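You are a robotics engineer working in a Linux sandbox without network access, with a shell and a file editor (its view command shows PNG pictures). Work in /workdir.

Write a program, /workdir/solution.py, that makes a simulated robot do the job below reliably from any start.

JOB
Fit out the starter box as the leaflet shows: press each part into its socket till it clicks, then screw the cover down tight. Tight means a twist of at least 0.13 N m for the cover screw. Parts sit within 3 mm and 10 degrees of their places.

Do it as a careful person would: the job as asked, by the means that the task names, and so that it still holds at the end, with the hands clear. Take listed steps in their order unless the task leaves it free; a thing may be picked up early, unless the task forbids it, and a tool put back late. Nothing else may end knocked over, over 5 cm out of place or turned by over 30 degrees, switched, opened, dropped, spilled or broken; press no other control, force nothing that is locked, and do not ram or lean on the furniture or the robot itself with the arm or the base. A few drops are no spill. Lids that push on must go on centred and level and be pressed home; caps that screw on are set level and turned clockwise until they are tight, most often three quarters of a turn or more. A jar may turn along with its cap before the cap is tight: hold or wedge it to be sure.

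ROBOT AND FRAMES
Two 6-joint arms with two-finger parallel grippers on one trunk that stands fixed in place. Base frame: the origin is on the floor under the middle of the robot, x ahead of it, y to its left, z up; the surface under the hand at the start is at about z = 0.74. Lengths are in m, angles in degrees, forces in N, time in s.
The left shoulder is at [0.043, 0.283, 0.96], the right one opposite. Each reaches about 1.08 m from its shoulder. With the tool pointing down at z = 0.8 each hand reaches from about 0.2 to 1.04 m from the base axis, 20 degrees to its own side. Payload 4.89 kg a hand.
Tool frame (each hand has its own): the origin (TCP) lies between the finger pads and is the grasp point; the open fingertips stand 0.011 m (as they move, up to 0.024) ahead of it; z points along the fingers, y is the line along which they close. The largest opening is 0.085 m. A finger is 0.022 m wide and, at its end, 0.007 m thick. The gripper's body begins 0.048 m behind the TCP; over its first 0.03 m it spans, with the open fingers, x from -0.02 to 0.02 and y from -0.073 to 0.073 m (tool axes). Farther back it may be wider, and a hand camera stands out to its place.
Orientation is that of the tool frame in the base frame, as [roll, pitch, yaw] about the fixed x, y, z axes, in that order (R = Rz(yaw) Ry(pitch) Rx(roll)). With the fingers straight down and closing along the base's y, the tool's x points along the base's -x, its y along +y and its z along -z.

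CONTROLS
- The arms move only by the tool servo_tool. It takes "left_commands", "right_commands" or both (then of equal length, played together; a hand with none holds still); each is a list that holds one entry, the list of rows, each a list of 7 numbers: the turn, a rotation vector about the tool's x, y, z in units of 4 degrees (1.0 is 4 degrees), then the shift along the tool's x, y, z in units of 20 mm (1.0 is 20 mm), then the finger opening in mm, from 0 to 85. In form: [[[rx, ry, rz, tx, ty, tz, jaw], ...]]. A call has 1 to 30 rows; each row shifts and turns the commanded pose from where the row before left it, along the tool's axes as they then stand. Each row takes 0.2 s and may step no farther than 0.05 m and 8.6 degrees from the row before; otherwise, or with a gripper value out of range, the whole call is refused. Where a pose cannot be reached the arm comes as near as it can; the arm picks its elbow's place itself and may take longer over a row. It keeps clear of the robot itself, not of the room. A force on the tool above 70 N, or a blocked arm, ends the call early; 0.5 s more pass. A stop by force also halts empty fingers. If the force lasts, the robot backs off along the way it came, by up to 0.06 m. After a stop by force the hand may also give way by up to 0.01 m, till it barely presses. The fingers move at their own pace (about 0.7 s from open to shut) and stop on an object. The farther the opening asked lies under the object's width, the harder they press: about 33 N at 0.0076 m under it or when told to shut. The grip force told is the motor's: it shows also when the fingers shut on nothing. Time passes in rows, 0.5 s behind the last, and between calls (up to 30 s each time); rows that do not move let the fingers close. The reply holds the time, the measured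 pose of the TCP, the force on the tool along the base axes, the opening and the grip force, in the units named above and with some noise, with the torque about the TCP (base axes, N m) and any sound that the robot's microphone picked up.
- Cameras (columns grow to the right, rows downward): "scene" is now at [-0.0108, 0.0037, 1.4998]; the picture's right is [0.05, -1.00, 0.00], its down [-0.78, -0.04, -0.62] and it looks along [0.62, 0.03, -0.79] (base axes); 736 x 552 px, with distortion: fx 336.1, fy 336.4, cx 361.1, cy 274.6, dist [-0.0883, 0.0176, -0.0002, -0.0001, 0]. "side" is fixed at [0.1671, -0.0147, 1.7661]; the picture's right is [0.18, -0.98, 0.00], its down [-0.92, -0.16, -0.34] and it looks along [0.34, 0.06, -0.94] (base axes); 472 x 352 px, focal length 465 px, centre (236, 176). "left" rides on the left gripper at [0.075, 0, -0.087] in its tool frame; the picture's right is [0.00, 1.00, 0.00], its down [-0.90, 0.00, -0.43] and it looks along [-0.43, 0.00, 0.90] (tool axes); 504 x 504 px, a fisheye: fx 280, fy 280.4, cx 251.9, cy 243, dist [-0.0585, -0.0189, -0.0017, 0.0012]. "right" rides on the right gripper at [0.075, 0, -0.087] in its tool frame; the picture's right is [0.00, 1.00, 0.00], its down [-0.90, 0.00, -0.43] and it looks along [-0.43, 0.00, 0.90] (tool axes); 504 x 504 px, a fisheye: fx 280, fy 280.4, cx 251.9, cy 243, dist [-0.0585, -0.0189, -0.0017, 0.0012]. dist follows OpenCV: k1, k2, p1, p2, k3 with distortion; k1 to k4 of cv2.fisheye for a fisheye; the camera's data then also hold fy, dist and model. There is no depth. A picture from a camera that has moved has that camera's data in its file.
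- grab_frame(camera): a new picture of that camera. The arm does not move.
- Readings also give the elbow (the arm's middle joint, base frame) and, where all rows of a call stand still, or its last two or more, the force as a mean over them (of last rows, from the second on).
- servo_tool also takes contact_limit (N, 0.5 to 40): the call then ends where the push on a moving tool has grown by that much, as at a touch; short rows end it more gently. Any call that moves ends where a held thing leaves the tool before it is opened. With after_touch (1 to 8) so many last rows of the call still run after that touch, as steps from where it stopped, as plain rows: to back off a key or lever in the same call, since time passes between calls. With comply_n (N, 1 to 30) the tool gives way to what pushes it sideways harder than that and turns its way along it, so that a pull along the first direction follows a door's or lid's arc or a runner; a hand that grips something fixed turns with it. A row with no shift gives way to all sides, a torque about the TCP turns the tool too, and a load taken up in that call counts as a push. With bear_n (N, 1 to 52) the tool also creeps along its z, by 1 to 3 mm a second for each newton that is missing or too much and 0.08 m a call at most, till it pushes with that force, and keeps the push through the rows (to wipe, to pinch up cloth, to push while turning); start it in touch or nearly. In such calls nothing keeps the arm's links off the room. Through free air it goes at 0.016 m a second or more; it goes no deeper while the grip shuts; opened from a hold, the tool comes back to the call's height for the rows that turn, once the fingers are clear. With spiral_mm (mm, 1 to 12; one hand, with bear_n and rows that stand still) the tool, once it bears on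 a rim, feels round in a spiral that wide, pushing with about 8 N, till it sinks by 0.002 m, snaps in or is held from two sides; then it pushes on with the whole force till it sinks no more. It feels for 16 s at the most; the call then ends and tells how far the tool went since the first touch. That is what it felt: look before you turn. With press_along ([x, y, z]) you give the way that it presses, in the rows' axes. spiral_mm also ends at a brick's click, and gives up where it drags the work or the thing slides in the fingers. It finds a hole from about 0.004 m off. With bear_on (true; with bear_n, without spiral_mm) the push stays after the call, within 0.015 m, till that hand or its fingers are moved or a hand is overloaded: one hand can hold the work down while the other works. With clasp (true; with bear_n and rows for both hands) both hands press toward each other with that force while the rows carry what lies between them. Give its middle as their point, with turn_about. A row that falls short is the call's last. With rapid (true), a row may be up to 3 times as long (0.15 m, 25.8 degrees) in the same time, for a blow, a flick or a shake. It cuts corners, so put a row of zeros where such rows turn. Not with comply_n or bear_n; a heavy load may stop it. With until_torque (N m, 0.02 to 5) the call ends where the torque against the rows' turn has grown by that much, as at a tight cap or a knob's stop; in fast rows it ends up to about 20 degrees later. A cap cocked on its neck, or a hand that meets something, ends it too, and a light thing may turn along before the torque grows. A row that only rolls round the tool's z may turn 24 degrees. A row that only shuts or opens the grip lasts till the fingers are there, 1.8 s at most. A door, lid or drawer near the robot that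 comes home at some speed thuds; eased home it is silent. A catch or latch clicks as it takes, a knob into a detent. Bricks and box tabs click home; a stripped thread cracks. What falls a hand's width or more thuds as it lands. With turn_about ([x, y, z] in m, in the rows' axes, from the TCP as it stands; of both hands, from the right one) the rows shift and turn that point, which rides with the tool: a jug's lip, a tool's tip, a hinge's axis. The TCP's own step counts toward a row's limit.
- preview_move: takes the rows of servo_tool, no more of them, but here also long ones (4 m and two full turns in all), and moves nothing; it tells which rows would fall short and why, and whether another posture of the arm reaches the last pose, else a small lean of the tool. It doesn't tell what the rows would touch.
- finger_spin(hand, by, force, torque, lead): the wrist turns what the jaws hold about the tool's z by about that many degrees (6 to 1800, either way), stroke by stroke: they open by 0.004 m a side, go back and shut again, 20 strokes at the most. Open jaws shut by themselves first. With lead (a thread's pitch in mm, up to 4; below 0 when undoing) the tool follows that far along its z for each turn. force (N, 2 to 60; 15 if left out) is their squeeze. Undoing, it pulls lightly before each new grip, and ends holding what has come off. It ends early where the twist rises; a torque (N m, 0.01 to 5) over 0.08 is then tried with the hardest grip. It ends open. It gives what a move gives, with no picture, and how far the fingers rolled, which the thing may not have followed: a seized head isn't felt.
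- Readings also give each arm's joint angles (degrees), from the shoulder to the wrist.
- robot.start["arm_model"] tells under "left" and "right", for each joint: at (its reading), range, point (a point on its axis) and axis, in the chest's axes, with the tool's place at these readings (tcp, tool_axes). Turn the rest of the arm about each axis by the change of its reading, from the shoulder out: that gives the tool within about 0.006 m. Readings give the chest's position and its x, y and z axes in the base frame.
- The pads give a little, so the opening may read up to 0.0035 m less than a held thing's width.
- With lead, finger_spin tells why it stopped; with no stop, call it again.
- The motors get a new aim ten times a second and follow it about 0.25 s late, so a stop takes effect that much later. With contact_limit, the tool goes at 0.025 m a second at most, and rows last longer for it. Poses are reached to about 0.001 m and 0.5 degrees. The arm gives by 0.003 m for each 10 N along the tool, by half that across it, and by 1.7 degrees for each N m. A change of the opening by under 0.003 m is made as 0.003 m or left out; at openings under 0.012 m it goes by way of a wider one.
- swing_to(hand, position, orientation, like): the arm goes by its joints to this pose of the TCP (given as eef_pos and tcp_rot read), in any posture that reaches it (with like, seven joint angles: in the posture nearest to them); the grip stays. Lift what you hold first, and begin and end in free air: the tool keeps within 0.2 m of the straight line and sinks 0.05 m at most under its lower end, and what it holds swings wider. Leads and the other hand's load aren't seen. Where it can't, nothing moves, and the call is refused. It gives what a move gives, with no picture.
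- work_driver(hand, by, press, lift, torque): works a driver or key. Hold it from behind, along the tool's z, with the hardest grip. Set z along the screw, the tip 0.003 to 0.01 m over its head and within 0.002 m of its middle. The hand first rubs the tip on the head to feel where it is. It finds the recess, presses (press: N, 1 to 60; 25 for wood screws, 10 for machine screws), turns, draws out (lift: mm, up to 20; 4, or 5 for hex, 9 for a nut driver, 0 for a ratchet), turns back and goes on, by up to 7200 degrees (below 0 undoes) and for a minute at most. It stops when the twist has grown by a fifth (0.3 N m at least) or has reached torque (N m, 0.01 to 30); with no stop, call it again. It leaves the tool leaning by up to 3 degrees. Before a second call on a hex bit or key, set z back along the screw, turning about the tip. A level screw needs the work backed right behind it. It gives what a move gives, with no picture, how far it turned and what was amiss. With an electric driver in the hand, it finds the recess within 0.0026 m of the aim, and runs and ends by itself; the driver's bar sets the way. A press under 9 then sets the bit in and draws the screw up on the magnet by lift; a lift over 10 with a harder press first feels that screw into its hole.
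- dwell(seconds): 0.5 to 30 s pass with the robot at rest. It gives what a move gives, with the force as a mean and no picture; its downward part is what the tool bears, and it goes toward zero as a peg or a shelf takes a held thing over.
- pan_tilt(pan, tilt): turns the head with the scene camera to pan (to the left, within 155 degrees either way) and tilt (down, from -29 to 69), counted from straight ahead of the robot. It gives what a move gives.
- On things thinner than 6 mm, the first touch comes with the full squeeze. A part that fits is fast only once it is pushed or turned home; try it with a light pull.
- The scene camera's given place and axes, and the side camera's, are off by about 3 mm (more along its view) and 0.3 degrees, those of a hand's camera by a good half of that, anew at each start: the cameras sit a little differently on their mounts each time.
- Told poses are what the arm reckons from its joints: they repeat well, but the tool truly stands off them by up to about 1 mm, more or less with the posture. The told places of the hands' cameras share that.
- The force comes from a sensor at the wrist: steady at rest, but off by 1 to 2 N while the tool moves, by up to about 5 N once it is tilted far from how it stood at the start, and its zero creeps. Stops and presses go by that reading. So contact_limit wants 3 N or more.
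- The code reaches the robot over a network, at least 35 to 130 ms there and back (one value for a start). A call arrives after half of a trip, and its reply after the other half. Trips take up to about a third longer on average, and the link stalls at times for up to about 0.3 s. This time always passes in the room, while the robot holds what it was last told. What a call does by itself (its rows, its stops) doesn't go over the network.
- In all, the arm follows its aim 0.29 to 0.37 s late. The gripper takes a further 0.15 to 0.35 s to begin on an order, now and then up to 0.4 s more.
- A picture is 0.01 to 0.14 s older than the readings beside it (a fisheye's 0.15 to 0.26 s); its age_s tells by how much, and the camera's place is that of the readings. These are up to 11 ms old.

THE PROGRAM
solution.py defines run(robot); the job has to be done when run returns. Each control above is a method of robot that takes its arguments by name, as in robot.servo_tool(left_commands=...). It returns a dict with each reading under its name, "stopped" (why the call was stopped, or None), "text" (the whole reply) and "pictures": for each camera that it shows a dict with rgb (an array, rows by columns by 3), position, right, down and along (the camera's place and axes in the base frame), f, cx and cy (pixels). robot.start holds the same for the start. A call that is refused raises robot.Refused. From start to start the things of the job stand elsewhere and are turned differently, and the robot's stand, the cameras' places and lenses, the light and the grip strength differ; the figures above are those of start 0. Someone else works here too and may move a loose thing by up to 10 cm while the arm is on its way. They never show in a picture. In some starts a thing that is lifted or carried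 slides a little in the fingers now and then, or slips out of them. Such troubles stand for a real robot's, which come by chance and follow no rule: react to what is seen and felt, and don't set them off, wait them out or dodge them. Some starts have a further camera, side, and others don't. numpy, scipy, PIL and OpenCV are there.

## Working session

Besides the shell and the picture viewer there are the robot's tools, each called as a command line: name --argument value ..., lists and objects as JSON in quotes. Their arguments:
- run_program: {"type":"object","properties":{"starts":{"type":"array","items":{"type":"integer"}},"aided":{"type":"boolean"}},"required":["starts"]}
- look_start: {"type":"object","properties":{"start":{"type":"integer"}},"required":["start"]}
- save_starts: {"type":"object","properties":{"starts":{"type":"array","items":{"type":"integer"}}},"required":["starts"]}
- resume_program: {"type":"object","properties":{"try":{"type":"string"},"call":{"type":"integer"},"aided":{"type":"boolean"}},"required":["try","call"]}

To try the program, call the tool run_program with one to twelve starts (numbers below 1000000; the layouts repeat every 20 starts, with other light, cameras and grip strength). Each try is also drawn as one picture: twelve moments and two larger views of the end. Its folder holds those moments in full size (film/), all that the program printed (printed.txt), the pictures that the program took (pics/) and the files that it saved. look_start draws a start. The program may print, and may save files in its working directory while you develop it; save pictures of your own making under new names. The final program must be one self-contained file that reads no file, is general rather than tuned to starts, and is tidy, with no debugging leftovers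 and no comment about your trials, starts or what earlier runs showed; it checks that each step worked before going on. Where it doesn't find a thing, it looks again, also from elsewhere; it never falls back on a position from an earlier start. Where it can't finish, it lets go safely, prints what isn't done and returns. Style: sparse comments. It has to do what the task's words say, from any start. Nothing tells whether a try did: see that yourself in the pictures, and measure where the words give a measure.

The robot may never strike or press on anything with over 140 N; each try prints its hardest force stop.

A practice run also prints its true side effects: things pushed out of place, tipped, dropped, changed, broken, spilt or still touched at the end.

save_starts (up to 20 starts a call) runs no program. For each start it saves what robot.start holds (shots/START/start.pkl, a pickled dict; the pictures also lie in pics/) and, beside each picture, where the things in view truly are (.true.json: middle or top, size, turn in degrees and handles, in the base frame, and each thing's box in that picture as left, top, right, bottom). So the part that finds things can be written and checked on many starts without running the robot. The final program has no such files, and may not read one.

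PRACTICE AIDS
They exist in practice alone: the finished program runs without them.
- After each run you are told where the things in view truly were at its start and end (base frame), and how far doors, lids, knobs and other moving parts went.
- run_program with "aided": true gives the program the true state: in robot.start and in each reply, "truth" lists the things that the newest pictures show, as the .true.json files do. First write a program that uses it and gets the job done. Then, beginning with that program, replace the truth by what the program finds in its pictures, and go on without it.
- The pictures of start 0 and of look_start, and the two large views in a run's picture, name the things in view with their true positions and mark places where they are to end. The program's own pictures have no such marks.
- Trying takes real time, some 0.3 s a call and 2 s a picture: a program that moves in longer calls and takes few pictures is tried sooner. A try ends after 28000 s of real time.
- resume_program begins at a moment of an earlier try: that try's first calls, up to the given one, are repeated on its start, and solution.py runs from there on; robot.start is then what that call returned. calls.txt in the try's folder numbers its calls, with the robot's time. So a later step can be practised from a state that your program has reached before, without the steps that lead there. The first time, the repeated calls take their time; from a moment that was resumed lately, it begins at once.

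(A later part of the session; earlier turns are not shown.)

```bash
cd /workdir && cat src/e_hand.py src/f_plan.py
```

```text
# ---------------------------------------------------------------- hands

DOWN = np.diag([-1.0, 1, -1])
LENS = np.array([75, 0, -87])
WIDE = 85


class Setback(Exception):
    """A step did not go as it was meant to."""


def tool(heading, tilt=0):
    """Fingers down with the camera looking towards the heading, then tilted about the closing line."""
    return turn(heading * Z) @ DOWN @ turn(tilt * Y)


def tip(width):
    """How far the fingertips stand ahead of the TCP."""
    return np.sqrt(55 ** 2 - (width / 2 - 6.6) ** 2) - 30.7


@cache
def gripper(width, spare=0):
    """The hand's solids, the fingers' first, when it is open by spare on each side of that width."""
    end, inner = tip(width), width / 2 + spare

    def finger(*levels):
        return Solid([[(x, inner, end - back), (x, inner + thick, end - back), (-x, inner + thick, end - back), (-x, inner, end - back)]
                      for back, x, thick in levels], None)

    pieces = [finger((6, 11, 7), (0, 11, 7)), finger((20, 11, 15), (6, 11, 13.5)), finger((48, 14, 31), (20, 11, 15))]
    return [piece.at(T) for piece in pieces for T in HALF_TURN] + [
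        box(40, 2 * inner + 26, -48, end - 38), slab([(-95, 40, 128 + inner / 2), (-48, 40, 128 + inner / 2), (end - 48, 28, 2 * inner + 62)]),
        rod(40, -240, -95, n=12), box(36, 36, -120, -85, at=(83, 0)), box(30, 44, -124, -87, at=(-42, 0))]


@cache
def feelers(width, spare, rough):
    """Points on the hand, and the margin that each should keep."""
    rows = []
    for k, solid in enumerate(gripper(width, spare)):
        step, margin = (3.5, 0) if k < 4 else (6, 1) if k < 7 else (12, 5) if k != 8 else (20, 8)
        points = solid.corners if rough else np.vstack([solid.corners, solid.skin(step)[0], solid.wire(step * 0.8)[:, 0]])
        rows.append(np.c_[points, [margin] * len(points)])
    rows = np.vstack(rows)
    return rows[:, :3], rows[:, 3]


class Hand:
    def __init__(self, robot, side):
        self.robot, self.side, self.sign = robot, side, 1 if side == 'right' else -1
        self.root = 1000 * (np.array(robot.start['arm_model'][side]['point'][0]) + robot.start['chest position'])
        self.home = pose((360, -440 * self.sign, self.root[2] + 90), DOWN)
        self.camera, self.jaw, self.held, self.hold = Camera(), WIDE, None, None
        self.read(robot.start)

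    def read(self, reply):
        R = Rotation.from_euler('xyz', reply[self.side + '_tcp_rot'], degrees=True).as_matrix()
        self.T = pose(1000 * np.array(reply[self.side + '_eef_pos']), R)
        self.width, self.force = 1000 * reply[self.side + '_gripper_width'], np.array(reply[self.side + '_wrist_force'])
        self.stopped, self.heard = reply.get('stopped'), str(reply.get('heard') or '')
        if self.held:
            self.held.T = self.T @ inv(self.hold)

    def wrist(self, p, z):
        """The wrist's middle, the normal of the arm's plane and the direction of the wrist's link."""
        middle = p - 242 * z
        x, y = np.moveaxis(middle - self.root, -1, 0)[:2]
        heading = np.arctan2(y, x) - self.sign * np.arcsin(127 / np.maximum(np.hypot(x, y), 127))
        across = np.stack([-np.sin(heading), np.cos(heading), 0 * heading], -1)
        return middle, across, unit(np.cross(z, across))

    def twist(self, T):
        link = self.wrist(T[..., :3, 3], T[..., :3, 2])[2]
        return np.arctan2((link * T[..., :3, 1]).sum(-1), -(link * T[..., :3, 0]).sum(-1))

    def ease(self, T):
        """Positive where the arm reaches the pose, up to 1 where it does so easily."""
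        middle, across, link = self.wrist(T[..., :3, 3], T[..., :3, 2])
        stretch = np.linalg.norm(middle - 100 * link - 127 * self.sign * across - self.root, axis=-1)
        return np.minimum(np.min([(790 - stretch) / 50, (stretch - 190) / 50, (168 - np.degrees(abs(self.twist(T)))) / 25,
                                  (-T[..., 2, 2] - 0.45) * 20], 0), 1)

    def room(self, T, things, width, spare=0, rough=False, most=6):
        """The least clearance of hand and wrist at these poses."""
        points, margin = feelers(width, spare, rough)
        middle, across, link = self.wrist(T[..., :3, 3], T[..., :3, 2])
        joints = np.stack([middle, middle - 100 * link, middle - 100 * link - 127 * self.sign * across], -2)
        return np.minimum((gap(things, place(T, points), most + 8) - margin).min(-1), gap(things, joints, most + 70).min(-1) - 70).clip(None, most)

    def path(self, a, b, step=45, degrees=8):
        """Poses from a to b that start and stop gently and never wind the wrist through its limit."""
        n, first, last = 1, self.twist(a), self.twist(b)
        while True:
            u = (1 - np.cos(np.linspace(0, np.pi, n + 1)))[:, None] / 2
            p, z = a[:3, 3] + u * (b - a)[:3, 3], unit(a[:3, 2] + u * (b - a)[:3, 2])
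            link, twist = self.wrist(p, z)[2], first + u * (last - first)
            x = -link * np.cos(twist) - np.cross(z, link) * np.sin(twist)
            poses = pose(p, np.stack([x, np.cross(z, x), z], -1))
            excess = max(np.linalg.norm(np.diff(p, axis=0), axis=1).max() / step, angle(poses[1:], poses[:-1]).max() / degrees)
            if excess <= 1:
                return list(poses[1:])
            n = max(n + 1, int(n * min(excess, 4)))

    def run(self, poses, **options):
        last = self.T
        for i in range(0, len(poses), 30):
            rows = []
            for T in poses[i:i + 30]:
                step, last = inv(last) @ T, T
                rows.append(np.r_[Rotation.from_matrix(step[:3, :3]).as_rotvec(degrees=True) / 4, step[:3, 3] / 20, self.jaw].tolist())
            self.read(self.robot.servo_tool(**{self.side + '_commands': [rows]}, **options))
            if self.held and self.width < self.held.gripped - 5:
                self.held.last, self.held.T, self.held = self.held.T, None, None
                raise Setback('it slipped out of the fingers')
            if self.stopped:
                if not options:
                    raise Setback(self.stopped)
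                break

    def go(self, *stops, exact=False):
        poses, last = [], self.T
        for T in stops:
            poses += self.path(last, T, *((30, 6) if self.held else ()))
            last = T
        self.run(poses + [last] * 2)
        for _ in range(3):
            off = np.linalg.norm((self.T - last)[:3, 3]) + angle(self.T, last)
            if off < (0.5 if exact else 4):
                return
            self.run(self.path(self.T, last) + [last] * 2)
        if off > 4:
            raise Setback('the arm fell short')

    def lower(self, T, limit=4):
        """Go gently to the pose or to a touch. Returns how far short of it the hand stopped."""
        start = self.T
        count = int(np.linalg.norm((T - start)[:3, 3]) / 2.5) + 1
        self.run([pose(start[:3, 3] + u * (T - start)[:3, 3], T[:3, :3]) for u in np.linspace(0, 1, count + 1)[1:]], contact_limit=limit)
        return (self.T - T)[2, 3]

    def bear(self, force, **options):
        """Push straight down with that force."""
        self.run([self.T] * 6, bear_n=force, press_along=(-self.T[2, :3]).tolist(), **options)

    def set_jaw(self, opening):
        if opening != self.jaw:
            self.jaw = opening
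            self.run([self.T])

    def picture(self):
        return self.robot.grab_frame(camera=self.side)['pictures'][self.side]

    def shot(self):
        return Shot(self.picture(), self.camera, self.jaw == WIDE)


# ---------------------------------------------------------------- planning a grip

# hold: the tool's pose in the part's frame. goal: the part's pose when it is put down.
Move = namedtuple('Move', 'hold width goal merit')
FINGERTIPS = grid(np.arange(-15, 16, 3), [0], np.arange(-24, 24.1, 1.5))
LEAST_ROOM = 0.8


def pinches(part):
    """The tool's axes in the part's frame for each way to pinch it from above, the width there and the patch that is touched."""
    grip, up = part.solids[0], part.T[2, :3]
    closings = [Z, -Z, X, -X, Y, -Y]
    if part.round:
        closings[2:] = FULL_TURN[:, :3, :3] @ (unit(np.cross(Z, up)) if abs(up[2]) < 0.99 else Y)
    skin, normals = grip.skin(1.5)
    for y in closings:
        half = (grip.corners @ y).max()
        if abs(y @ up) < 0.6 and half < 28:
            z, touched = X if y[2] else -Z, skin @ y > half - 0.45
            for R in turn(np.arange(0, 360, 7.5)[:, None] * y) @ np.c_[np.cross(y, z), y, z]:
                if R[:, 2] @ up < -0.45:
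                    yield R, round(2 * half), skin[touched], np.linalg.norm(normals[touched], axis=1)


def lift_line(pick):
    """The way out of a grip: as nearly straight up as the closing line allows."""
    return unit(Z - pick[2, 1] * pick[:3, 1])


def rough_moves(hand, part, others, goals):
    """Moves that pass a rough check, each with its merit but for the room, and the most room that it may have."""
    for R, width, patch, area in pinches(part):
        places, merits = goals(R)
        if not len(places):
            continue
        offset = (patch @ R)[None] - FINGERTIPS[:, None]
        size = np.sqrt(((abs(offset[..., 0]) < 10) & (offset[..., 2] < -1) & (offset[..., 2] > -36)) @ area)
        holds = pose((FINGERTIPS - tip(width) * Z) @ R.T, R)
        picks = part.T @ holds
        ease = hand.ease(picks)
        keep = np.flatnonzero((size > 6) & (ease > 0))
        keep = keep[hand.room(picks[keep], [part], width, 2.5, True) > 1]
        room = hand.room(picks[keep], others, width, 2.5, True)
        keep, room = keep[room > LEAST_ROOM], room[room > LEAST_ROOM]
        easy = np.minimum(ease[keep], hand.ease(places[:, None] @ holds[keep]))
        k, j = np.nonzero(easy > 0)
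        i = keep[j]
        puts = places[k] @ holds[i]
        merit = (merits[k] + RNG.normal(0, 0.1, len(places))[k] + easy[k, j] + 0.25 * np.minimum(size[i], 18)
                 - 0.04 * abs(FINGERTIPS[i, 0]) - 1.5 * (picks[i, 2, 2] + puts[:, 2, 2]) - 3 * abs(picks[i, 2, 1]))
        room = np.minimum(room[j], hand.room(puts, others, width, 2, True, 4))
        for n in np.flatnonzero(room > LEAST_ROOM):
            yield Move(holds[i[n]], width, places[k[n]], merit[n]), room[n]


def plan(hand, part, others, goals):
    """The best move, or None. goals(R) gives places for the part, and their merits, if the tool's axes in its frame are R."""
    best = None
    for move, bound in sorted(rough_moves(hand, part, others, goals), key=lambda o: -o[0].merit - o[1])[:3000]:
        least = max(LEAST_ROOM, best.merit - move.merit + 0.05 if best else 0)
        if bound <= least:
            break
        room = pick_room(hand, part, others, part.T @ move.hold, move.width, 2.5)
        if room > least:
            room = min(room, hand.room(move.goal @ move.hold, others, move.width, 2, most=4))
        if room > least:
            best = move._replace(merit=move.merit + room)
    return best


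def pick_room(hand, part, others, pick, width, spare):
    poses = pose(np.array([[0], [8], [20]]) * lift_line(pick)) @ pick
    if hand.room(pick, [part], width, spare) < 1:
        return 0
    return hand.room(poses, others, width, spare).min()


def widest(room):
    """How far to open each finger, given the room that an opening leaves."""
    least = room(2.5)
    return max(spare for spare in (2.5, 4, 6, 8) if room(spare) >= min(least, 0.6 * spare) - 0.3)
```

```bash
cd /workdir && cat src/g_job.py
```

```text
# ---------------------------------------------------------------- the job

SPARE_SPOTS = [(-175, y) for y in (-120, -30, -210, 60, -300, 150)]
SEARCH_SPOTS = [(25, -60), (25, -330), (-170, -60), (-170, -330), (25, 245), (-170, 245)]
FOUND = 0.26


class Job:
    def __init__(self, robot):
        self.robot = robot
        self.hands = self.left, self.right = Hand(robot, 'left'), Hand(robot, 'right')
        self.board, self.base = Thing('board', board_solids()), Thing('base', base_solids())
        self.leaflet, self.trunk = Thing('leaflet', leaflet_solids()), Thing('trunk', [box(400, 500, 0, 1300)], np.eye(4))
        self.fuses, self.plugs, self.cover, self.screws = fuses(), plugs(), cover(), screws()
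        self.parts, self.cloth = [*self.fuses, *self.plugs, self.cover, *self.screws], []

    def things(self, *without):
        everything = (self.board, self.base, self.leaflet, self.trunk, *self.cloth, *self.parts)
        return [t for t in everything if t.T is not None and t not in without]

    def local(self, T):
        return (inv(self.board.T) @ T)[:3, 3]

    # moving about

    def travel(self, hand, T, exact=False):
        """Go to the pose by the lowest way that is clear."""
        things, start = self.things(hand.held), hand.T
        width = hand.held.gripped if hand.held else round(hand.jaw)
        for height in (None, *(max(start[2, 3], T[2, 3]) + np.arange(0, 200, 20))):
            a, b = (start, T) if height is None else (raised(U, height - U[2, 3]) for U in (start, T))
            poses = np.array([a, *hand.path(a, b, 25, 12)])
            room = hand.room(poses, things, width, most=12).min()
            if hand.held:
                room = min(room, gap(things, place(poses @ inv(hand.hold), hand.held.shell()), 12).min())
            if room >= 10:
                break
        hand.go(*([T] if height is None else [a, b, T]), exact=exact)

    def turn_to(self, hand):
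        """Park the other hand, so that this one has the bench to itself."""
        for other in self.hands:
            if other is not hand and np.linalg.norm((other.T - other.home)[:3, 3]) > 20:
                self.travel(other, other.home)
        return hand

    def nearer(self, point):
        """The hand for work at that point: the right one where it reaches with ease."""
        far = np.linalg.norm((point - self.right.root)[:2]) > 800 or (point - self.board.T[:3, 3])[1] > 80
        return self.left if far and point[1] > 0 else self.right

    # looking

    def look(self, hand, choices):
        """A list with the shot from the first of these poses that can be taken up; empty if there is none."""
        for T in choices:
            if hand.ease(T) > 0 and hand.room(T, self.things(), WIDE, most=12) >= 10:
                hand.set_jaw(WIDE)
                self.travel(hand, T)
                return [hand.shot()]
        return []

    def look_from(self, hand, stations):
        """Shots with the camera at these places over the board: x, y, z, heading, tilt."""
        shots = []
        for *at, heading, tilt in stations:
            poses = [self.board.T @ pose(at - R @ LENS + (-back, 0, back / 2), R)
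                     for back in (0, 40, 80) for R in [tool(heading, tilt)]]
            shots += self.look(hand, poses)
        return shots

    def overview(self, hand, x, y):
        return self.look_from(hand, [(x, y + 100, 250, -90, 0), (x + 65, y, 250, 0, 0), (x - 135, y, 250, 0, 0), (x, y - 100, 250, 90, 0)])

    def base_views(self, hand):
        return self.look_from(hand, [(0, -30, 190, 90, 0), (-110, 0, 170, 0, -20), (0, 0, 190, 0, 25), (0, 40, 190, -90, 0)])

    def close_ups(self, hand, part):
        """Shots from four sides, two of them facing the ends of a part that lies."""
        target, others = part.T[:3, 3], self.things(part)
        axis = part.T[:3, 2] if abs(part.T[2, 2]) < 0.8 else part.T[:3, 0] + part.T[:3, 1]
        points = place(part.T, part.solids[0].corners * 0.8)

        def choices(heading):
            for tilt, distance in ((-20, 165), (-20, 200), (-5, 170), (-5, 210), (10, 200), (10, 250)):
                for aside in (0, 25, -25):
                    R = tool(heading + aside, tilt)
                    eye = target - distance * R @ turn(-31 * Y) @ Z
                    if hidden(others, points, eye).mean() < 0.6:
                        yield pose(eye - R @ LENS, R)

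        headings = np.degrees(np.arctan2(axis[1], axis[0])) + np.arange(0, 360, 90)
        twists = np.array([hand.twist(pose(target, tool(h))) for h in headings])
        order = np.argsort(twists if hand.twist(hand.T) < 0 else -twists)
        return [shot for k in order for shot in self.look(hand, choices(headings[k]))]

    def area(self, x0, x1, y0, y1, heights, step=6):
        x, y, z = self.board.T[:3, 3]
        return x + np.arange(x0, x1, step), y + np.arange(y0, y1, step), z + np.array(heights)

    def find_board(self):
        for hand in self.hands:
            hand.go(hand.home)
        level = self.right.root[2] - 220
        for aim in (None, (0, 55), (20, 50), (-20, 50)):
            if aim:
                self.robot.pan_tilt(pan=aim[0], tilt=aim[1])
            shots = [Shot(self.robot.grab_frame(camera='scene')['pictures']['scene'], Camera())]
            balance(shots, grid(np.arange(260, 380, 10), np.arange(-200, 200, 20), [level]), [], 'table')
            self.board.T = pose((600, 50, level - TABLE))
            if scan(self.board, shots, (160, 260, 18), 20) > 0.3 and filling(self.board, shots[0], [])[1] > 0.4:
                self.leaflet.T = self.board.T @ pose((290, 0, TABLE))
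                scan(self.leaflet, shots, (45, 135, 12), 15)
                return
        raise Setback('the board was not found')

    def find_base(self, hand):
        """Find the base from several sides, which also shows how the hand's camera sits."""
        for _ in range(3):
            shots = self.base_views(hand)
            wood = place(self.board.T, np.vstack([grid(np.arange(85, 130, 8), np.arange(-150, 150, 10), [0]),
                                                  grid(np.arange(-30, 80, 8), [-160, -140, 140, 160], [0])]))
            balance(shots, wood, self.things(), 'wood')
            self.base.T, hand.camera.mount = self.board.T, np.eye(4)
            scan(self.base, shots, (35, 35, 6), 7, np.array([1, 1, 1, 0, 0, 1]))
            if refine(self.base, shots, [], [5, 5, 3, 0, 0, 2], (6, 5, 4, 3, 2, 2, 2), calibrate=True) > 0.45:
                self.board.T = self.base.T
                return shots
        raise Setback('the base was not found')

    def survey(self):
        self.find_board()
        near = self.find_base(self.left)
        self.cover.last = self.board.T @ pose((25, 245, 70))
        shots = self.overview(self.left, 25, 245)
        self.identify(self.cover, shots)
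        near = self.find_base(self.turn_to(self.right))
        shots = self.overview(self.right, 25, -60) + self.overview(self.right, 25, -330)
        self.leaflet.T = raised(self.leaflet.T, self.board.T[2, 3] + TABLE - self.leaflet.T[2, 3])
        scan(self.leaflet, near + shots, (30, 30, 6), 10)
        for part, at in zip(self.fuses, CRADLES):
            part.T = self.board.T @ pose((*at, 11), turn(90 * Y))
        for part, at in zip(self.screws, HOLDERS):
            part.T = self.board.T @ pose((*at, 23))
        for part in sorted(self.plugs, key=lambda p: p.solids[0].colour in ('white', 'black', 'grey')):
            part.last = self.board.T @ pose((25, -250, 0))
            if search(part, shots, self.things(part), self.area(-260, 260, -480, 300, range(-9, 30, 9))) < 0.3:
                part.T = None
        self.cloth = heaps(shots, self.things(), self.area(-300, 320, -680, -300, [TABLE + 8], 5), 45)

    def identify(self, part, shots, wide=False):
        """Work out the part's pose from shots of where it was last, or with wide of anywhere near. Returns whether it is there."""
        others = self.things(part)
        part.last = part.last if part.T is None else part.T
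        if part is self.cover:
            part.T = part.last if not wide else pose((*part.last[:2, 3], self.board.T[2, 3] + 70), part.last[:3, :3])
            good = scan(part, shots, (110, 110, 36), 10) > 0.2 and settle(part, shots, others) > 0.3
        else:
            if wide:
                x, y, _ = self.local(part.last)
                quality = search(part, shots, others, self.area(x - 190, x + 190, y - 190, y + 190, range(-9, 100, 9)))
            else:
                quality = fit(part, shots, others, part.last[:3, 3])
            good = quality > (0.3 if wide else FOUND)
            if good:
                orient(part, shots, others)
                settle(part, shots, others)
        if not good:
            part.T = None
        return good

    def hunt(self, part):
        """Look for a part that is not where it was: round there first, then all over the bench."""
        for x, y in [self.local(part.last)[:2], *SEARCH_SPOTS]:
            part.last = self.board.T @ pose((x, y, 0))
            shots = self.overview(self.turn_to(self.nearer(part.last[:3, 3])), x, y)
            if len(shots) > 1 and self.identify(part, shots, wide=True):
                return
        raise Setback('it was not found')

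    def locate(self, part):
        """Get the part's exact pose, and check that its neighbours are still in their places. Returns the hand for it."""
        for _ in range(4):
            if part.T is None:
                self.hunt(part)
            hand = self.turn_to(self.nearer(part.T[:3, 3]))
            shots = self.close_ups(hand, part)
            if self.identify(part, shots) and np.linalg.norm((part.T - part.last)[:3, 3]) < 25:
                return hand
        raise Setback('it could not be made out')

    # handling

    def seats(self, part, lean):
        poses = self.base.T @ part.seat @ part.twins

        def goals(R):
            upright = -poses[:, 2, :3] @ R[:, 2] > np.cos(np.radians(lean))
            return poses[upright], np.zeros(upright.sum())

        return goals

    def rests(self, part):
        """Places on the free table: upright if that can be done, else lying."""
        loose = self.things(part, self.board, self.trunk)
        spots = place(self.board.T, [(x, y, TABLE) for x, y in SPARE_SPOTS])
        spot = spots[np.argmax(gap(loose, spots + 10 * Z, 70) - 0.01 * np.arange(len(spots)))]

        def goals(R):
            y, poses, merits = R[:, 1], [], []
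            crosswise = abs(y[2]) < 0.5
            sides = [np.cross(y, Z), np.cross(Z, y)] if crosswise else [part.T[2, :3]] if part.round else [X, -X, Y, -Y]
            for up, merit in [(Z, 8)] * int(crosswise and part not in self.screws) + [(unit(u - (u @ y) * y), 0) for u in sides]:
                if R[:, 2] @ up < -0.45:
                    for closing, liking in ((X, 0.3), (-X, 0.3), (Y, 0), (-Y, 0)):
                        turned = np.c_[np.cross(closing, Z), closing, Z] @ np.c_[np.cross(y, up), y, up].T
                        poses.append(pose(spot - (part.corners @ up).min() * Z, turned))
                        merits.append(merit + liking)
            return np.array(poses), np.array(merits)

        return goals

    def choose(self, hand, part, goals):
        return plan(hand, part, self.things(part), goals) or (
            plan(hand, part, self.things(part, *self.cloth), goals) if gap(self.cloth, part.T[None, :3, 3], 60) < 60 else None)

    def pick_up(self, hand, part, move):
        others, pick = self.things(part), part.T @ move.hold
        line = lift_line(pick)
        hovers = [pose(height * line) @ pick for height in (45, 60, 80, 110, 140)]
        for shot in self.look(hand, hovers):
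            self.check_unmoved(part, shot, others)
        spare = widest(lambda s: pick_room(hand, part, self.things(part, *self.cloth), pick, move.width, s))
        hand.set_jaw(move.width + 2 * spare)
        self.travel(hand, hovers[0]) if np.linalg.norm((hand.T - hovers[0])[:2, 3]) > 60 else None
        hand.go(pose(35 * line) @ pick, exact=True)
        if hand.lower(pick, 6) > 2.5:
            raise Setback('something is in the way of the fingers')
        if hand.stopped:
            hand.go(raised(hand.T, 1))
        hand.set_jaw(0)
        if abs(hand.width - move.width + 1) > 3:
            raise Setback('the grip missed')
        hand.held, part.gripped = part, move.width
        hand.hold = move.hold @ pose((inv(pick) @ hand.T)[:3, 3] * (1, 0, 1))
        hand.go(pose(12 * line) @ hand.T, raised(pose(12 * line) @ hand.T, 25))

    def check_unmoved(self, part, shot, others):
        expected = part.T
        if filling(part, shot, others)[0] > 0.4:
            share = refine(part, [shot], others, FLAT * 3, (5, 4, 3, 2))
            off, part.T = np.linalg.norm((part.T - expected)[:3, 3]), expected
            if off > 3 or share < 0.15 or filling(part, shot, others)[1] < 0.3:
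                raise Setback('it has been moved')

    def let_go(self, hand):
        part = hand.held
        others = self.things(part)
        spare = widest(lambda s: hand.room(hand.T, others, part.gripped, s))
        hand.held = None
        hand.set_jaw(part.gripped + 2 * spare)
        hand.go(pose(45 * lift_line(hand.T)) @ hand.T)

    def set_down(self, hand, goal):
        put = goal @ hand.hold
        self.travel(hand, raised(put, 30))
        hand.go(raised(put, 8))
        hand.lower(raised(put, -8), 3)
        self.let_go(hand)

    def follow_base(self, shots, hand):
        """The base has some play in its frame: fit it anew, and what is seated in it goes along."""
        before = self.base.T
        if refine(self.base, shots, self.things(self.base, self.board), [1.5, 1.5, 0, 0, 0, 0.7], (4, 3, 2, 2)) < 0.3:
            self.base.T = before
        for part in self.parts:
            if part.seated:
                part.T = self.base.T @ inv(before) @ part.T

    def bring_in(self, hand, part, goal):
        """Lower the held part into its place till it touches. Returns the tool's pose for the part being home."""
        seat = inv(self.base.T) @ goal
        heights = np.arange(0, 120, 2.0)
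        clear = gap(self.things(part), place(raised(goal, heights[:, None]), part.shell())).min(1) > 4
        entry = heights[np.flatnonzero(~clear).max() + 1]
        if part is not self.cover:
            self.travel(hand, raised(goal @ hand.hold, entry + 65) @ pose(-45 * X))
            self.follow_base([hand.shot()], hand)
        put = self.base.T @ seat @ hand.hold
        self.travel(hand, raised(put, entry + 25))
        hand.go(raised(put, entry), exact=True)
        hand.lower(raised(put, -4))
        return put

    def press_home(self, hand, part):
        """Press on the part with the shut fingertips. Returns whether it is home."""
        home = self.base.T @ part.seat
        spot = home[:3, 3] + Z * (part.half[0] if part in self.fuses else part.half[2]) + (home[:3, 0] * 12 if part.name == 'breaker' else 0)
        poses = np.array([self.base.T @ spin(0 * Z) @ pose(R=tool(h)) for h in (90, -90)])
        poses[:, :3, 3] = spot + tip(0) * Z
        T = poses[np.argmax(hand.room(poses, self.things(part), 0) + hand.ease(poses))]
        self.travel(hand, raised(T, 40))
        hand.set_jaw(0)
        hand.go(raised(T, 14), exact=True)
        high = hand.lower(raised(T, -5))
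        if high < -3.5:
            raise Setback('it is not in its place')
        hand.bear(28)
        heard = hand.heard
        hand.go(raised(hand.T, 45))
        return 'snap' in heard and 'pop' not in heard

    def install(self, hand, part, goal):
        put = self.bring_in(hand, part, goal)
        high = (hand.T - put)[2, 3]
        if part in self.plugs:
            heard = hand.heard
            for force, options in ((25, {'spiral_mm': 3}), (36, {})):
                if 'snap' not in heard:
                    hand.bear(force, **options)
                    heard += hand.heard
            self.let_go(hand)
            part.seated = 'snap' in heard and 'pop' not in heard
            return
        if high > 2.5:
            hand.bear(10, spiral_mm=3)
        if part in self.screws:
            part.seated = self.tighten(hand, part)
            return
        self.let_go(hand)
        part.seated = part is self.cover or self.press_home(hand, part)

    def tighten(self, hand, screw):
        start, hand.held = hand.T, None
        for _ in range(6):
            hand.read(self.robot.finger_spin(hand=hand.side, by=1800, force=15, torque=0.18, lead=1.0))
            if hand.stopped:
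                break
        tight = 'twist' in (hand.stopped or '') and (start - hand.T)[2, 3] > 2.5
        hand.jaw = max(hand.width, 30)
        hand.go(raised(hand.T, 45))
        return tight

    def recover(self, hand):
        """Get the hand free and empty after a setback."""
        hand.go(raised(hand.T, 40))
        if hand.held:
            part = hand.held
            places, merits = self.rests(part)(hand.hold[:3, :3])
            self.set_down(hand, places[np.argmax(merits + 20 * np.minimum(hand.ease(places @ hand.hold), 0.2))])

    def fit_in(self, part):
        for _ in range(10):
            hand = None
            try:
                hand = self.locate(part)
                move = self.choose(hand, part, self.seats(part, part.lean))
                if not move and part in self.screws:
                    move = self.choose(hand, part, self.seats(part, 50))
                if move:
                    self.pick_up(hand, part, move)
                    self.install(hand, part, move.goal)
                    if part.seated:
                        part.T = move.goal
                        return
                    continue
                move = self.choose(hand, part, self.rests(part))
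                if not move:
                    raise Setback('there is no room to grip it')
                self.pick_up(hand, part, move)
                self.set_down(hand, move.goal)
            except Setback as why:
                print(f'{part.name}: {why}')
                if hand:
                    self.recover(hand)
        raise Setback(f'the {part.name} could not be put in')

    def work(self):
        self.survey()
        for part in self.parts:
            self.fit_in(part)
        self.turn_to(None)


def run(robot):
    Job(robot).work()
```

```bash
cd /workdir && cat dev/wrap.py tmp/rep.py tmp/common.py; ls runs tmp
```

```text
# ================================================================ DEV ONLY
import pickle, time, traceback, builtins
_out = open('log.txt', 'w')
def print(*a): builtins.print(*a, file=_out, flush=True)
np.set_printoptions(linewidth=200, suppress=True, precision=1)
LOG = {'pics': [], 'truth': {}, 'job': None, 'events': []}
NAMES = {'fuse': 'cartridge fuse', 'breaker': 'overload breaker', 'capacitor': 'start capacitor', 'relay': 'start relay', 'cover': 'starter cover', 'screw': 'cover screw', 'base': 'starter base'}
_read, _picture = Hand.read, Hand.picture
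def _note(reply):
    if reply.get('truth'): LOG['truth'] = reply['truth']
    LOG['t'] = reply.get('time') or LOG.get('t', 0)
def read(self, reply):
    _read(self, reply); _note(reply)
    if self.stopped or self.heard:
        print('      t%.0f %s %s F%s w%.1f | %s | %s' % (LOG['t'], self.side[0], LOG['job'].local(self.T) if LOG['job'] and LOG['job'].board.T is not None else '', self.force, self.width, (self.stopped or '').replace('the force on the tool changed by as much as was asked', 'TOUCH').replace('stopped at row', '')[:60], self.heard))
def picture(self):
    o = self.robot.grab_frame(camera=self.side); _note(o); p = o['pictures'][self.side]
    LOG['pics'].append(dict(p, truth=o.get('truth'), tool=self.T, jaw=self.jaw, side=self.side, held=self.held and self.held.name, hold=self.hold)); return p
Hand.read, Hand.picture = read, picture
def against(part):
    if part.T is None: return 'none'
    s = '%s up%s' % (LOG['job'].local(part.T), np.round(part.T[2, :3], 1))
    c = np.vstack([x.corners for x in part.solids]); c = place(part.T, [(c.min(0) + c.max(0)) / 2])[0]
    ts = [t for t in LOG['truth'] if t['name'] == NAMES.get(part.name, part.name)]
    if ts:
        t = min(ts, key=lambda t: np.linalg.norm(np.array(t['centre']) * 1000 - c))
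        s += ' err%s tilt %.0f/%s' % (c - np.array(t['centre']) * 1000, np.degrees(np.arccos(np.clip(part.T[2, 2], -1, 1))), t.get('tilt'))
    return s
def state():
    j = LOG['job']
    return dict(T={i: t.T for i, t in enumerate([j.board, j.base, j.leaflet] + j.parts)}, seated=[p.seated for p in j.parts], cloth=[(c.solids[0].rings, c.T) for c in j.cloth],
                cams=[(h.camera.mount, h.camera.gain) for h in j.hands], n=len(LOG['pics']), hands=[h.T for h in j.hands])
def traced(name, show):
    old = getattr(Job, name)
    def new(self, *a, **k):
        LOG['job'] = self; t0 = time.process_time(); before = state()
        try:
            r = old(self, *a, **k)
        finally:
            LOG['events'].append((name, [self.parts.index(x) for x in a if isinstance(x, Part)], before, state()))
        if r is not None or name != 'choose': print('  t%.0f #%d %s %s (%.0fs)' % (LOG.get('t', 0), len(LOG['pics']), name, show(self, r, *a), time.process_time() - t0)); return r
    setattr(Job, name, new)
def _tilt(T): return np.degrees(np.arccos(np.clip(-T[2, 2], -1, 1)))
_fit = fit
def fit(part, *a):
    LOG['q'] = q = _fit(part, *a); return q
traced('find_base', lambda j, r, h: '%s mount %s %s' % (j.base.T[:3, 3], h.camera.mount[:3, 3], [np.array(t['centre']) * 1000 for t in LOG['truth'] if t['name'] == 'starter base']))
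traced('survey', lambda j, r: 'lost %s cloth %s' % ([p.name for p in j.parts if p.T is None], [j.local(c.T) for c in j.cloth]))
traced('identify', lambda j, r, p, shots, *a: '%s n%d %s q%.2f ev%.2f %s' % (p.name, len(shots), r, LOG.get('q', 0), evidence(p, p.T, shots, j.things(p)) if r else 0, against(p)))
traced('choose', lambda j, m, h, p, g: m and 'w%d merit %.1f tilt %.0f>%.0f up%s hold%s room %.1f %.1f' % (m.width, m.merit, _tilt(p.T @ m.hold), _tilt(m.goal @ m.hold), m.goal[2, :3], m.hold[:3, 3] + tip(m.width) * m.hold[:3, 2], pick_room(h, p, j.things(p), p.T @ m.hold, m.width, 2.5), h.room(m.goal @ m.hold, j.things(p), m.width, 2)))
traced('pick_up', lambda j, r, h, p, m: 'w%.1f' % h.width)
traced('follow_base', lambda j, r, s, h: '%s | %s' % (j.local(j.base.T), against(h.held) if h.held else ''))
traced('bring_in', lambda j, r, h, p, g: 'off %s' % (h.T - r)[:3, 3])
traced('install', lambda j, r, h, p, g: 'SEATED' if p.seated else 'NOT SEATED')
_run = run
def run(robot):
    try:
        _run(robot)
    except Exception:
        print(traceback.format_exc()[-1500:])
    for p in LOG['pics']:
        p['rgb'] = cv2.imencode('.png', p['rgb'])[1]
    pickle.dump((LOG['pics'], LOG['events'], {k: v for k, v in robot.start.items() if k != 'pictures'}), open('log.pkl', 'wb'))
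    builtins.print('seated', ''.join('x' if p.seated else '-' for p in LOG['job'].parts))
import os; os.environ['MODS']='abcdefg'
exec(open('/workdir/tmp/common.py').read())
class Rep:
    def __init__(s,run):
        s.pics,s.events,s.start=pickle.load(open('/workdir/runs/%s/log.pkl'%run,'rb'))
    def job(s,st):
        class Rb: start=s.start
        j=Job(Rb)
        for i,t in enumerate([j.board,j.base,j.leaflet]+j.parts): t.T=st['T'][i]
        for p,x in zip(j.parts,st['seated']): p.seated=x; p.last=p.T
        j.cloth=[Thing('cloth',[Solid(r,None)],T) for r,T in st['cloth']]
        for h,(m,g),T in zip(j.hands,st['cams'],st['hands']): h.camera.mount,h.camera.gain,h.T=m,g,T
        s.j=j; return j
    def pic(s,i):
        p=dict(s.pics[i]); p['rgb']=cv2.imdecode(p['rgb'],1); return p
    def shot(s,i,mask=True):
        p=s.pic(i); return Shot(p,getattr(s.j,p['side']).camera,(p['jaw']==85) if mask else None)
    def at(s,name,n):
        return [e for e in s.events if e[0]==name and e[3]['n']==n][0]
tl=lambda T:np.degrees(np.arccos(np.clip(-T[2,2],-1,1)))
import pickle,sys,time,os
exec(''.join(open('/workdir/src/'+f).read() for f in sorted(os.listdir('/workdir/src')) if f[0] in os.environ.get('MODS','abcd')))
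np.set_printoptions(linewidth=200,suppress=True,precision=2)
def load(k):
    A,L,S=pickle.load(open('/workdir/data/s%d.pkl'%k,'rb'))
    T={t['name']:t for p in A for t in p['truth']}
    O=np.array(T['starter base']['centre'])*1000;O[2]=757
    return A,L,S,T,O
def crop(shot,c,size,n,things=(),others=()):
    z=unit(c-shot.eye); x=unit(np.cross(z,Z+1e-3*X)); y=np.cross(z,x)
    u=(np.arange(n)-n/2+.5)*size/n
    im=np.clip(shot.colours(shot.project(c+u[None,:,None]*x+u[:,None,None]*y)),0,255).astype(np.uint8).copy()
    for t in things:
        P,_=visible_edges(t,shot,[o for o in others if o is not t])
        d=P-shot.eye; q=shot.eye+d*((c-shot.eye)@z/(d@z))[:,None]-c
        for a,b in zip(q@x,q@y): cv2.circle(im,(int((a/size*n+n/2-.5)*16),int((b/size*n+n/2-.5)*16)),12,(255,0,255),-1,cv2.LINE_AA,4)
    return im
def sheet(ims,cols,name='tmp/a.png'):
    ims=list(ims)
    while len(ims)%cols: ims.append(ims[0]*0)
    cv2.imwrite('/workdir/'+name,np.vstack([np.hstack(ims[i:i+cols]) for i in range(0,len(ims),cols)])[...,::-1])
def label(im,s):
    return cv2.putText(np.ascontiguousarray(im),str(s),(3,14),0,0.45,(0,255,255),1)
runs:
002_start3
003_start2
004_start4
005_start3
006_start3
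007_start2
008_start2
009_start2
010_start0
010_start1
010_start2
010_start3
010_start4
010_start5
010_start6
010_start7
010_start8
010_start9
011_start10
011_start11
011_start12
011_start13
011_start14
011_start15
011_start16
011_start17
011_start18
011_start19
012_start2
013_start0
013_start1
013_start2
013_start3

tmp:
a.png
b.png
both.sh
c.png
cal2.npy
cal2L.npy
cals.pkl
col.py
colours.pkl
common.py
g0.png
g10.png
gt.py
gt0.pkl
gt10.pkl
m0.png
m1.png
o1
o2
poses0.pkl
rep.py
t1.py
t10.py
t11.py
t2.py
t3.py
t4.py
t5.py
t6.py
t7.py
t8.py
t9.py
v.py
```

```bash
cd /workdir && cat runs/013_start2/log.txt | cut -c1-220 | tail -n 60; ls runs/013_start2 runs/013_start2/film | head -40
```

```text
screw: it could not be made out
  t2287 #221 identify screw n4 True q0.67 ev0.00 [ -48.3 -154.2   22.2] up[0. 0. 1.] err[-0.6 -0.3 -0.8] tilt 0/0 (1s)
  t2287 #221 identify screw n0 False q0.00 ev0.00 none (0s)
  t2309 #225 identify screw n4 True q0.66 ev0.00 [ -48.1 -154.    22.5] up[-0.  0.  1.] err[-0.4 -0.1 -0.5] tilt 0/0 (0s)
  t2309 #225 identify screw n0 False q0.00 ev0.00 none (0s)
  t2331 #229 identify screw n4 True q0.64 ev0.00 [ -48.1 -154.2   22.3] up[ 0. -0.  1.] err[-0.4 -0.4 -0.7] tilt 0/0 (1s)
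  t2331 #229 identify screw n0 False q0.00 ev0.00 none (0s)
  t2352 #233 identify screw n4 True q0.65 ev0.00 [ -48.2 -154.3   22.5] up[-0.  0.  1.] err[-0.5 -0.4 -0.5] tilt 0/0 (1s)
  t2352 #233 identify screw n0 False q0.00 ev0.00 none (0s)
screw: it could not be made out
  t2374 #237 identify screw n4 True q0.62 ev0.00 [ -48.1 -154.4   22.3] up[0. 0. 1.] err[-0.4 -0.6 -0.8] tilt 0/0 (1s)
  t2374 #237 identify screw n0 False q0.00 ev0.00 none (0s)
  t2396 #241 identify screw n4 True q0.65 ev0.00 [ -48.2 -154.    22.2] up[-0.  0.  1.] err[-0.5 -0.1 -0.8] tilt 0/0 (1s)
  t2396 #241 identify screw n0 False q0.00 ev0.00 none (0s)
  t2418 #245 identify screw n4 True q0.72 ev0.00 [ -48.1 -154.2   22.2] up[-0.  0.  1.] err[-0.4 -0.4 -0.8] tilt 0/0 (1s)
  t2418 #245 identify screw n0 False q0.00 ev0.00 none (0s)
  t2440 #249 identify screw n4 True q0.65 ev0.00 [ -48.3 -154.4   22.7] up[0. 0. 1.] err[-0.6 -0.5 -0.4] tilt 0/0 (1s)
  t2440 #249 identify screw n0 False q0.00 ev0.00 none (0s)
screw: it could not be made out
  t2462 #253 identify screw n4 True q0.64 ev0.00 [ -48.1 -154.3   22.5] up[0. 0. 1.] err[-0.5 -0.4 -0.6] tilt 0/0 (1s)
  t2462 #253 identify screw n0 False q0.00 ev0.00 none (0s)
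  t2484 #257 identify screw n4 True q0.64 ev0.00 [ -48.3 -154.2   22.5] up[0. 0. 1.] err[-0.6 -0.4 -0.6] tilt 0/0 (1s)
  t2484 #257 identify screw n0 False q0.00 ev0.00 none (0s)
  t2506 #261 identify screw n4 True q0.66 ev0.00 [ -48.1 -154.4   22.1] up[0. 0. 1.] err[-0.4 -0.5 -0.9] tilt 0/0 (1s)
  t2506 #261 identify screw n0 False q0.00 ev0.00 none (0s)
  t2528 #265 identify screw n4 True q0.63 ev0.00 [ -48.1 -154.1   22.2] up[0. 0. 1.] err[-0.4 -0.2 -0.8] tilt 0/0 (1s)
  t2528 #265 identify screw n0 False q0.00 ev0.00 none (0s)
screw: it could not be made out
  t2550 #269 identify screw n4 True q0.63 ev0.00 [ -48.2 -154.3   22.5] up[0. 0. 1.] err[-0.5 -0.4 -0.5] tilt 0/0 (1s)
  t2550 #269 identify screw n0 False q0.00 ev0.00 none (0s)
  t2572 #273 identify screw n4 True q0.64 ev0.00 [ -48.2 -154.2   22.4] up[-0.  0.  1.] err[-0.5 -0.4 -0.7] tilt 0/0 (1s)
  t2572 #273 identify screw n0 False q0.00 ev0.00 none (0s)
  t2594 #277 identify screw n4 True q0.66 ev0.00 [ -48.2 -154.3   22.1] up[ 0. -0.  1.] err[-0.5 -0.4 -0.9] tilt 0/0 (1s)
  t2594 #277 identify screw n0 False q0.00 ev0.00 none (0s)
  t2616 #281 identify screw n4 True q0.69 ev0.00 [ -48.2 -154.3   22.5] up[0. 0. 1.] err[-0.5 -0.4 -0.6] tilt 0/0 (1s)
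  t2616 #281 identify screw n0 False q0.00 ev0.00 none (0s)
screw: it could not be made out
  t2638 #285 identify screw n4 True q0.65 ev0.00 [ -48.1 -154.2   22. ] up[ 0. -0.  1.] err[-0.4 -0.3 -1.1] tilt 0/0 (1s)
  t2638 #285 identify screw n0 False q0.00 ev0.00 none (0s)
  t2660 #289 identify screw n4 True q0.63 ev0.00 [ -48.2 -154.3   22.4] up[-0.  0.  1.] err[-0.5 -0.4 -0.7] tilt 0/0 (1s)
  t2660 #289 identify screw n0 False q0.00 ev0.00 none (0s)
  t2682 #293 identify screw n4 True q0.62 ev0.00 [ -48.1 -154.3   22.6] up[ 0. -0.  1.] err[-0.4 -0.5 -0.4] tilt 0/0 (1s)
  t2682 #293 identify screw n0 False q0.00 ev0.00 none (0s)
  t2703 #297 identify screw n4 True q0.63 ev0.00 [ -48.4 -154.1   22.7] up[ 0. -0.  1.] err[-0.7 -0.3 -0.4] tilt 0/0 (0s)
  t2703 #297 identify screw n0 False q0.00 ev0.00 none (0s)
screw: it could not be made out
Traceback (most recent call last):
  File "solution.py", line 1376, in run
    _run(robot)
    ~~~~^^^^^^^
  File "solution.py", line 1316, in run
    Job(robot).work()
    ~~~~~~~~~~~~~~~^^
  File "solution.py", line 1311, in work
    self.fit_in(part)
    ~~~~~~~~~~~^^^^^^
  File "solution.py", line 1306, in fit_in
    raise Setback(f'the {part.name} could not be put in')
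<run_path>.Setback: the screw could not be put in

runs/013_start2:
calls.txt
film
film.png
log.pkl
log.txt
pics
printed.txt
solution.py

runs/013_start2/film:
00_0s.png
01_54s.png
02_152s.png
03_243s.png
04_376s.png
05_576s.png
06_884s.png
07_1090s.png
08_1346s.png
09_1663s.png
10_2209s.png
11_2704s.png
```

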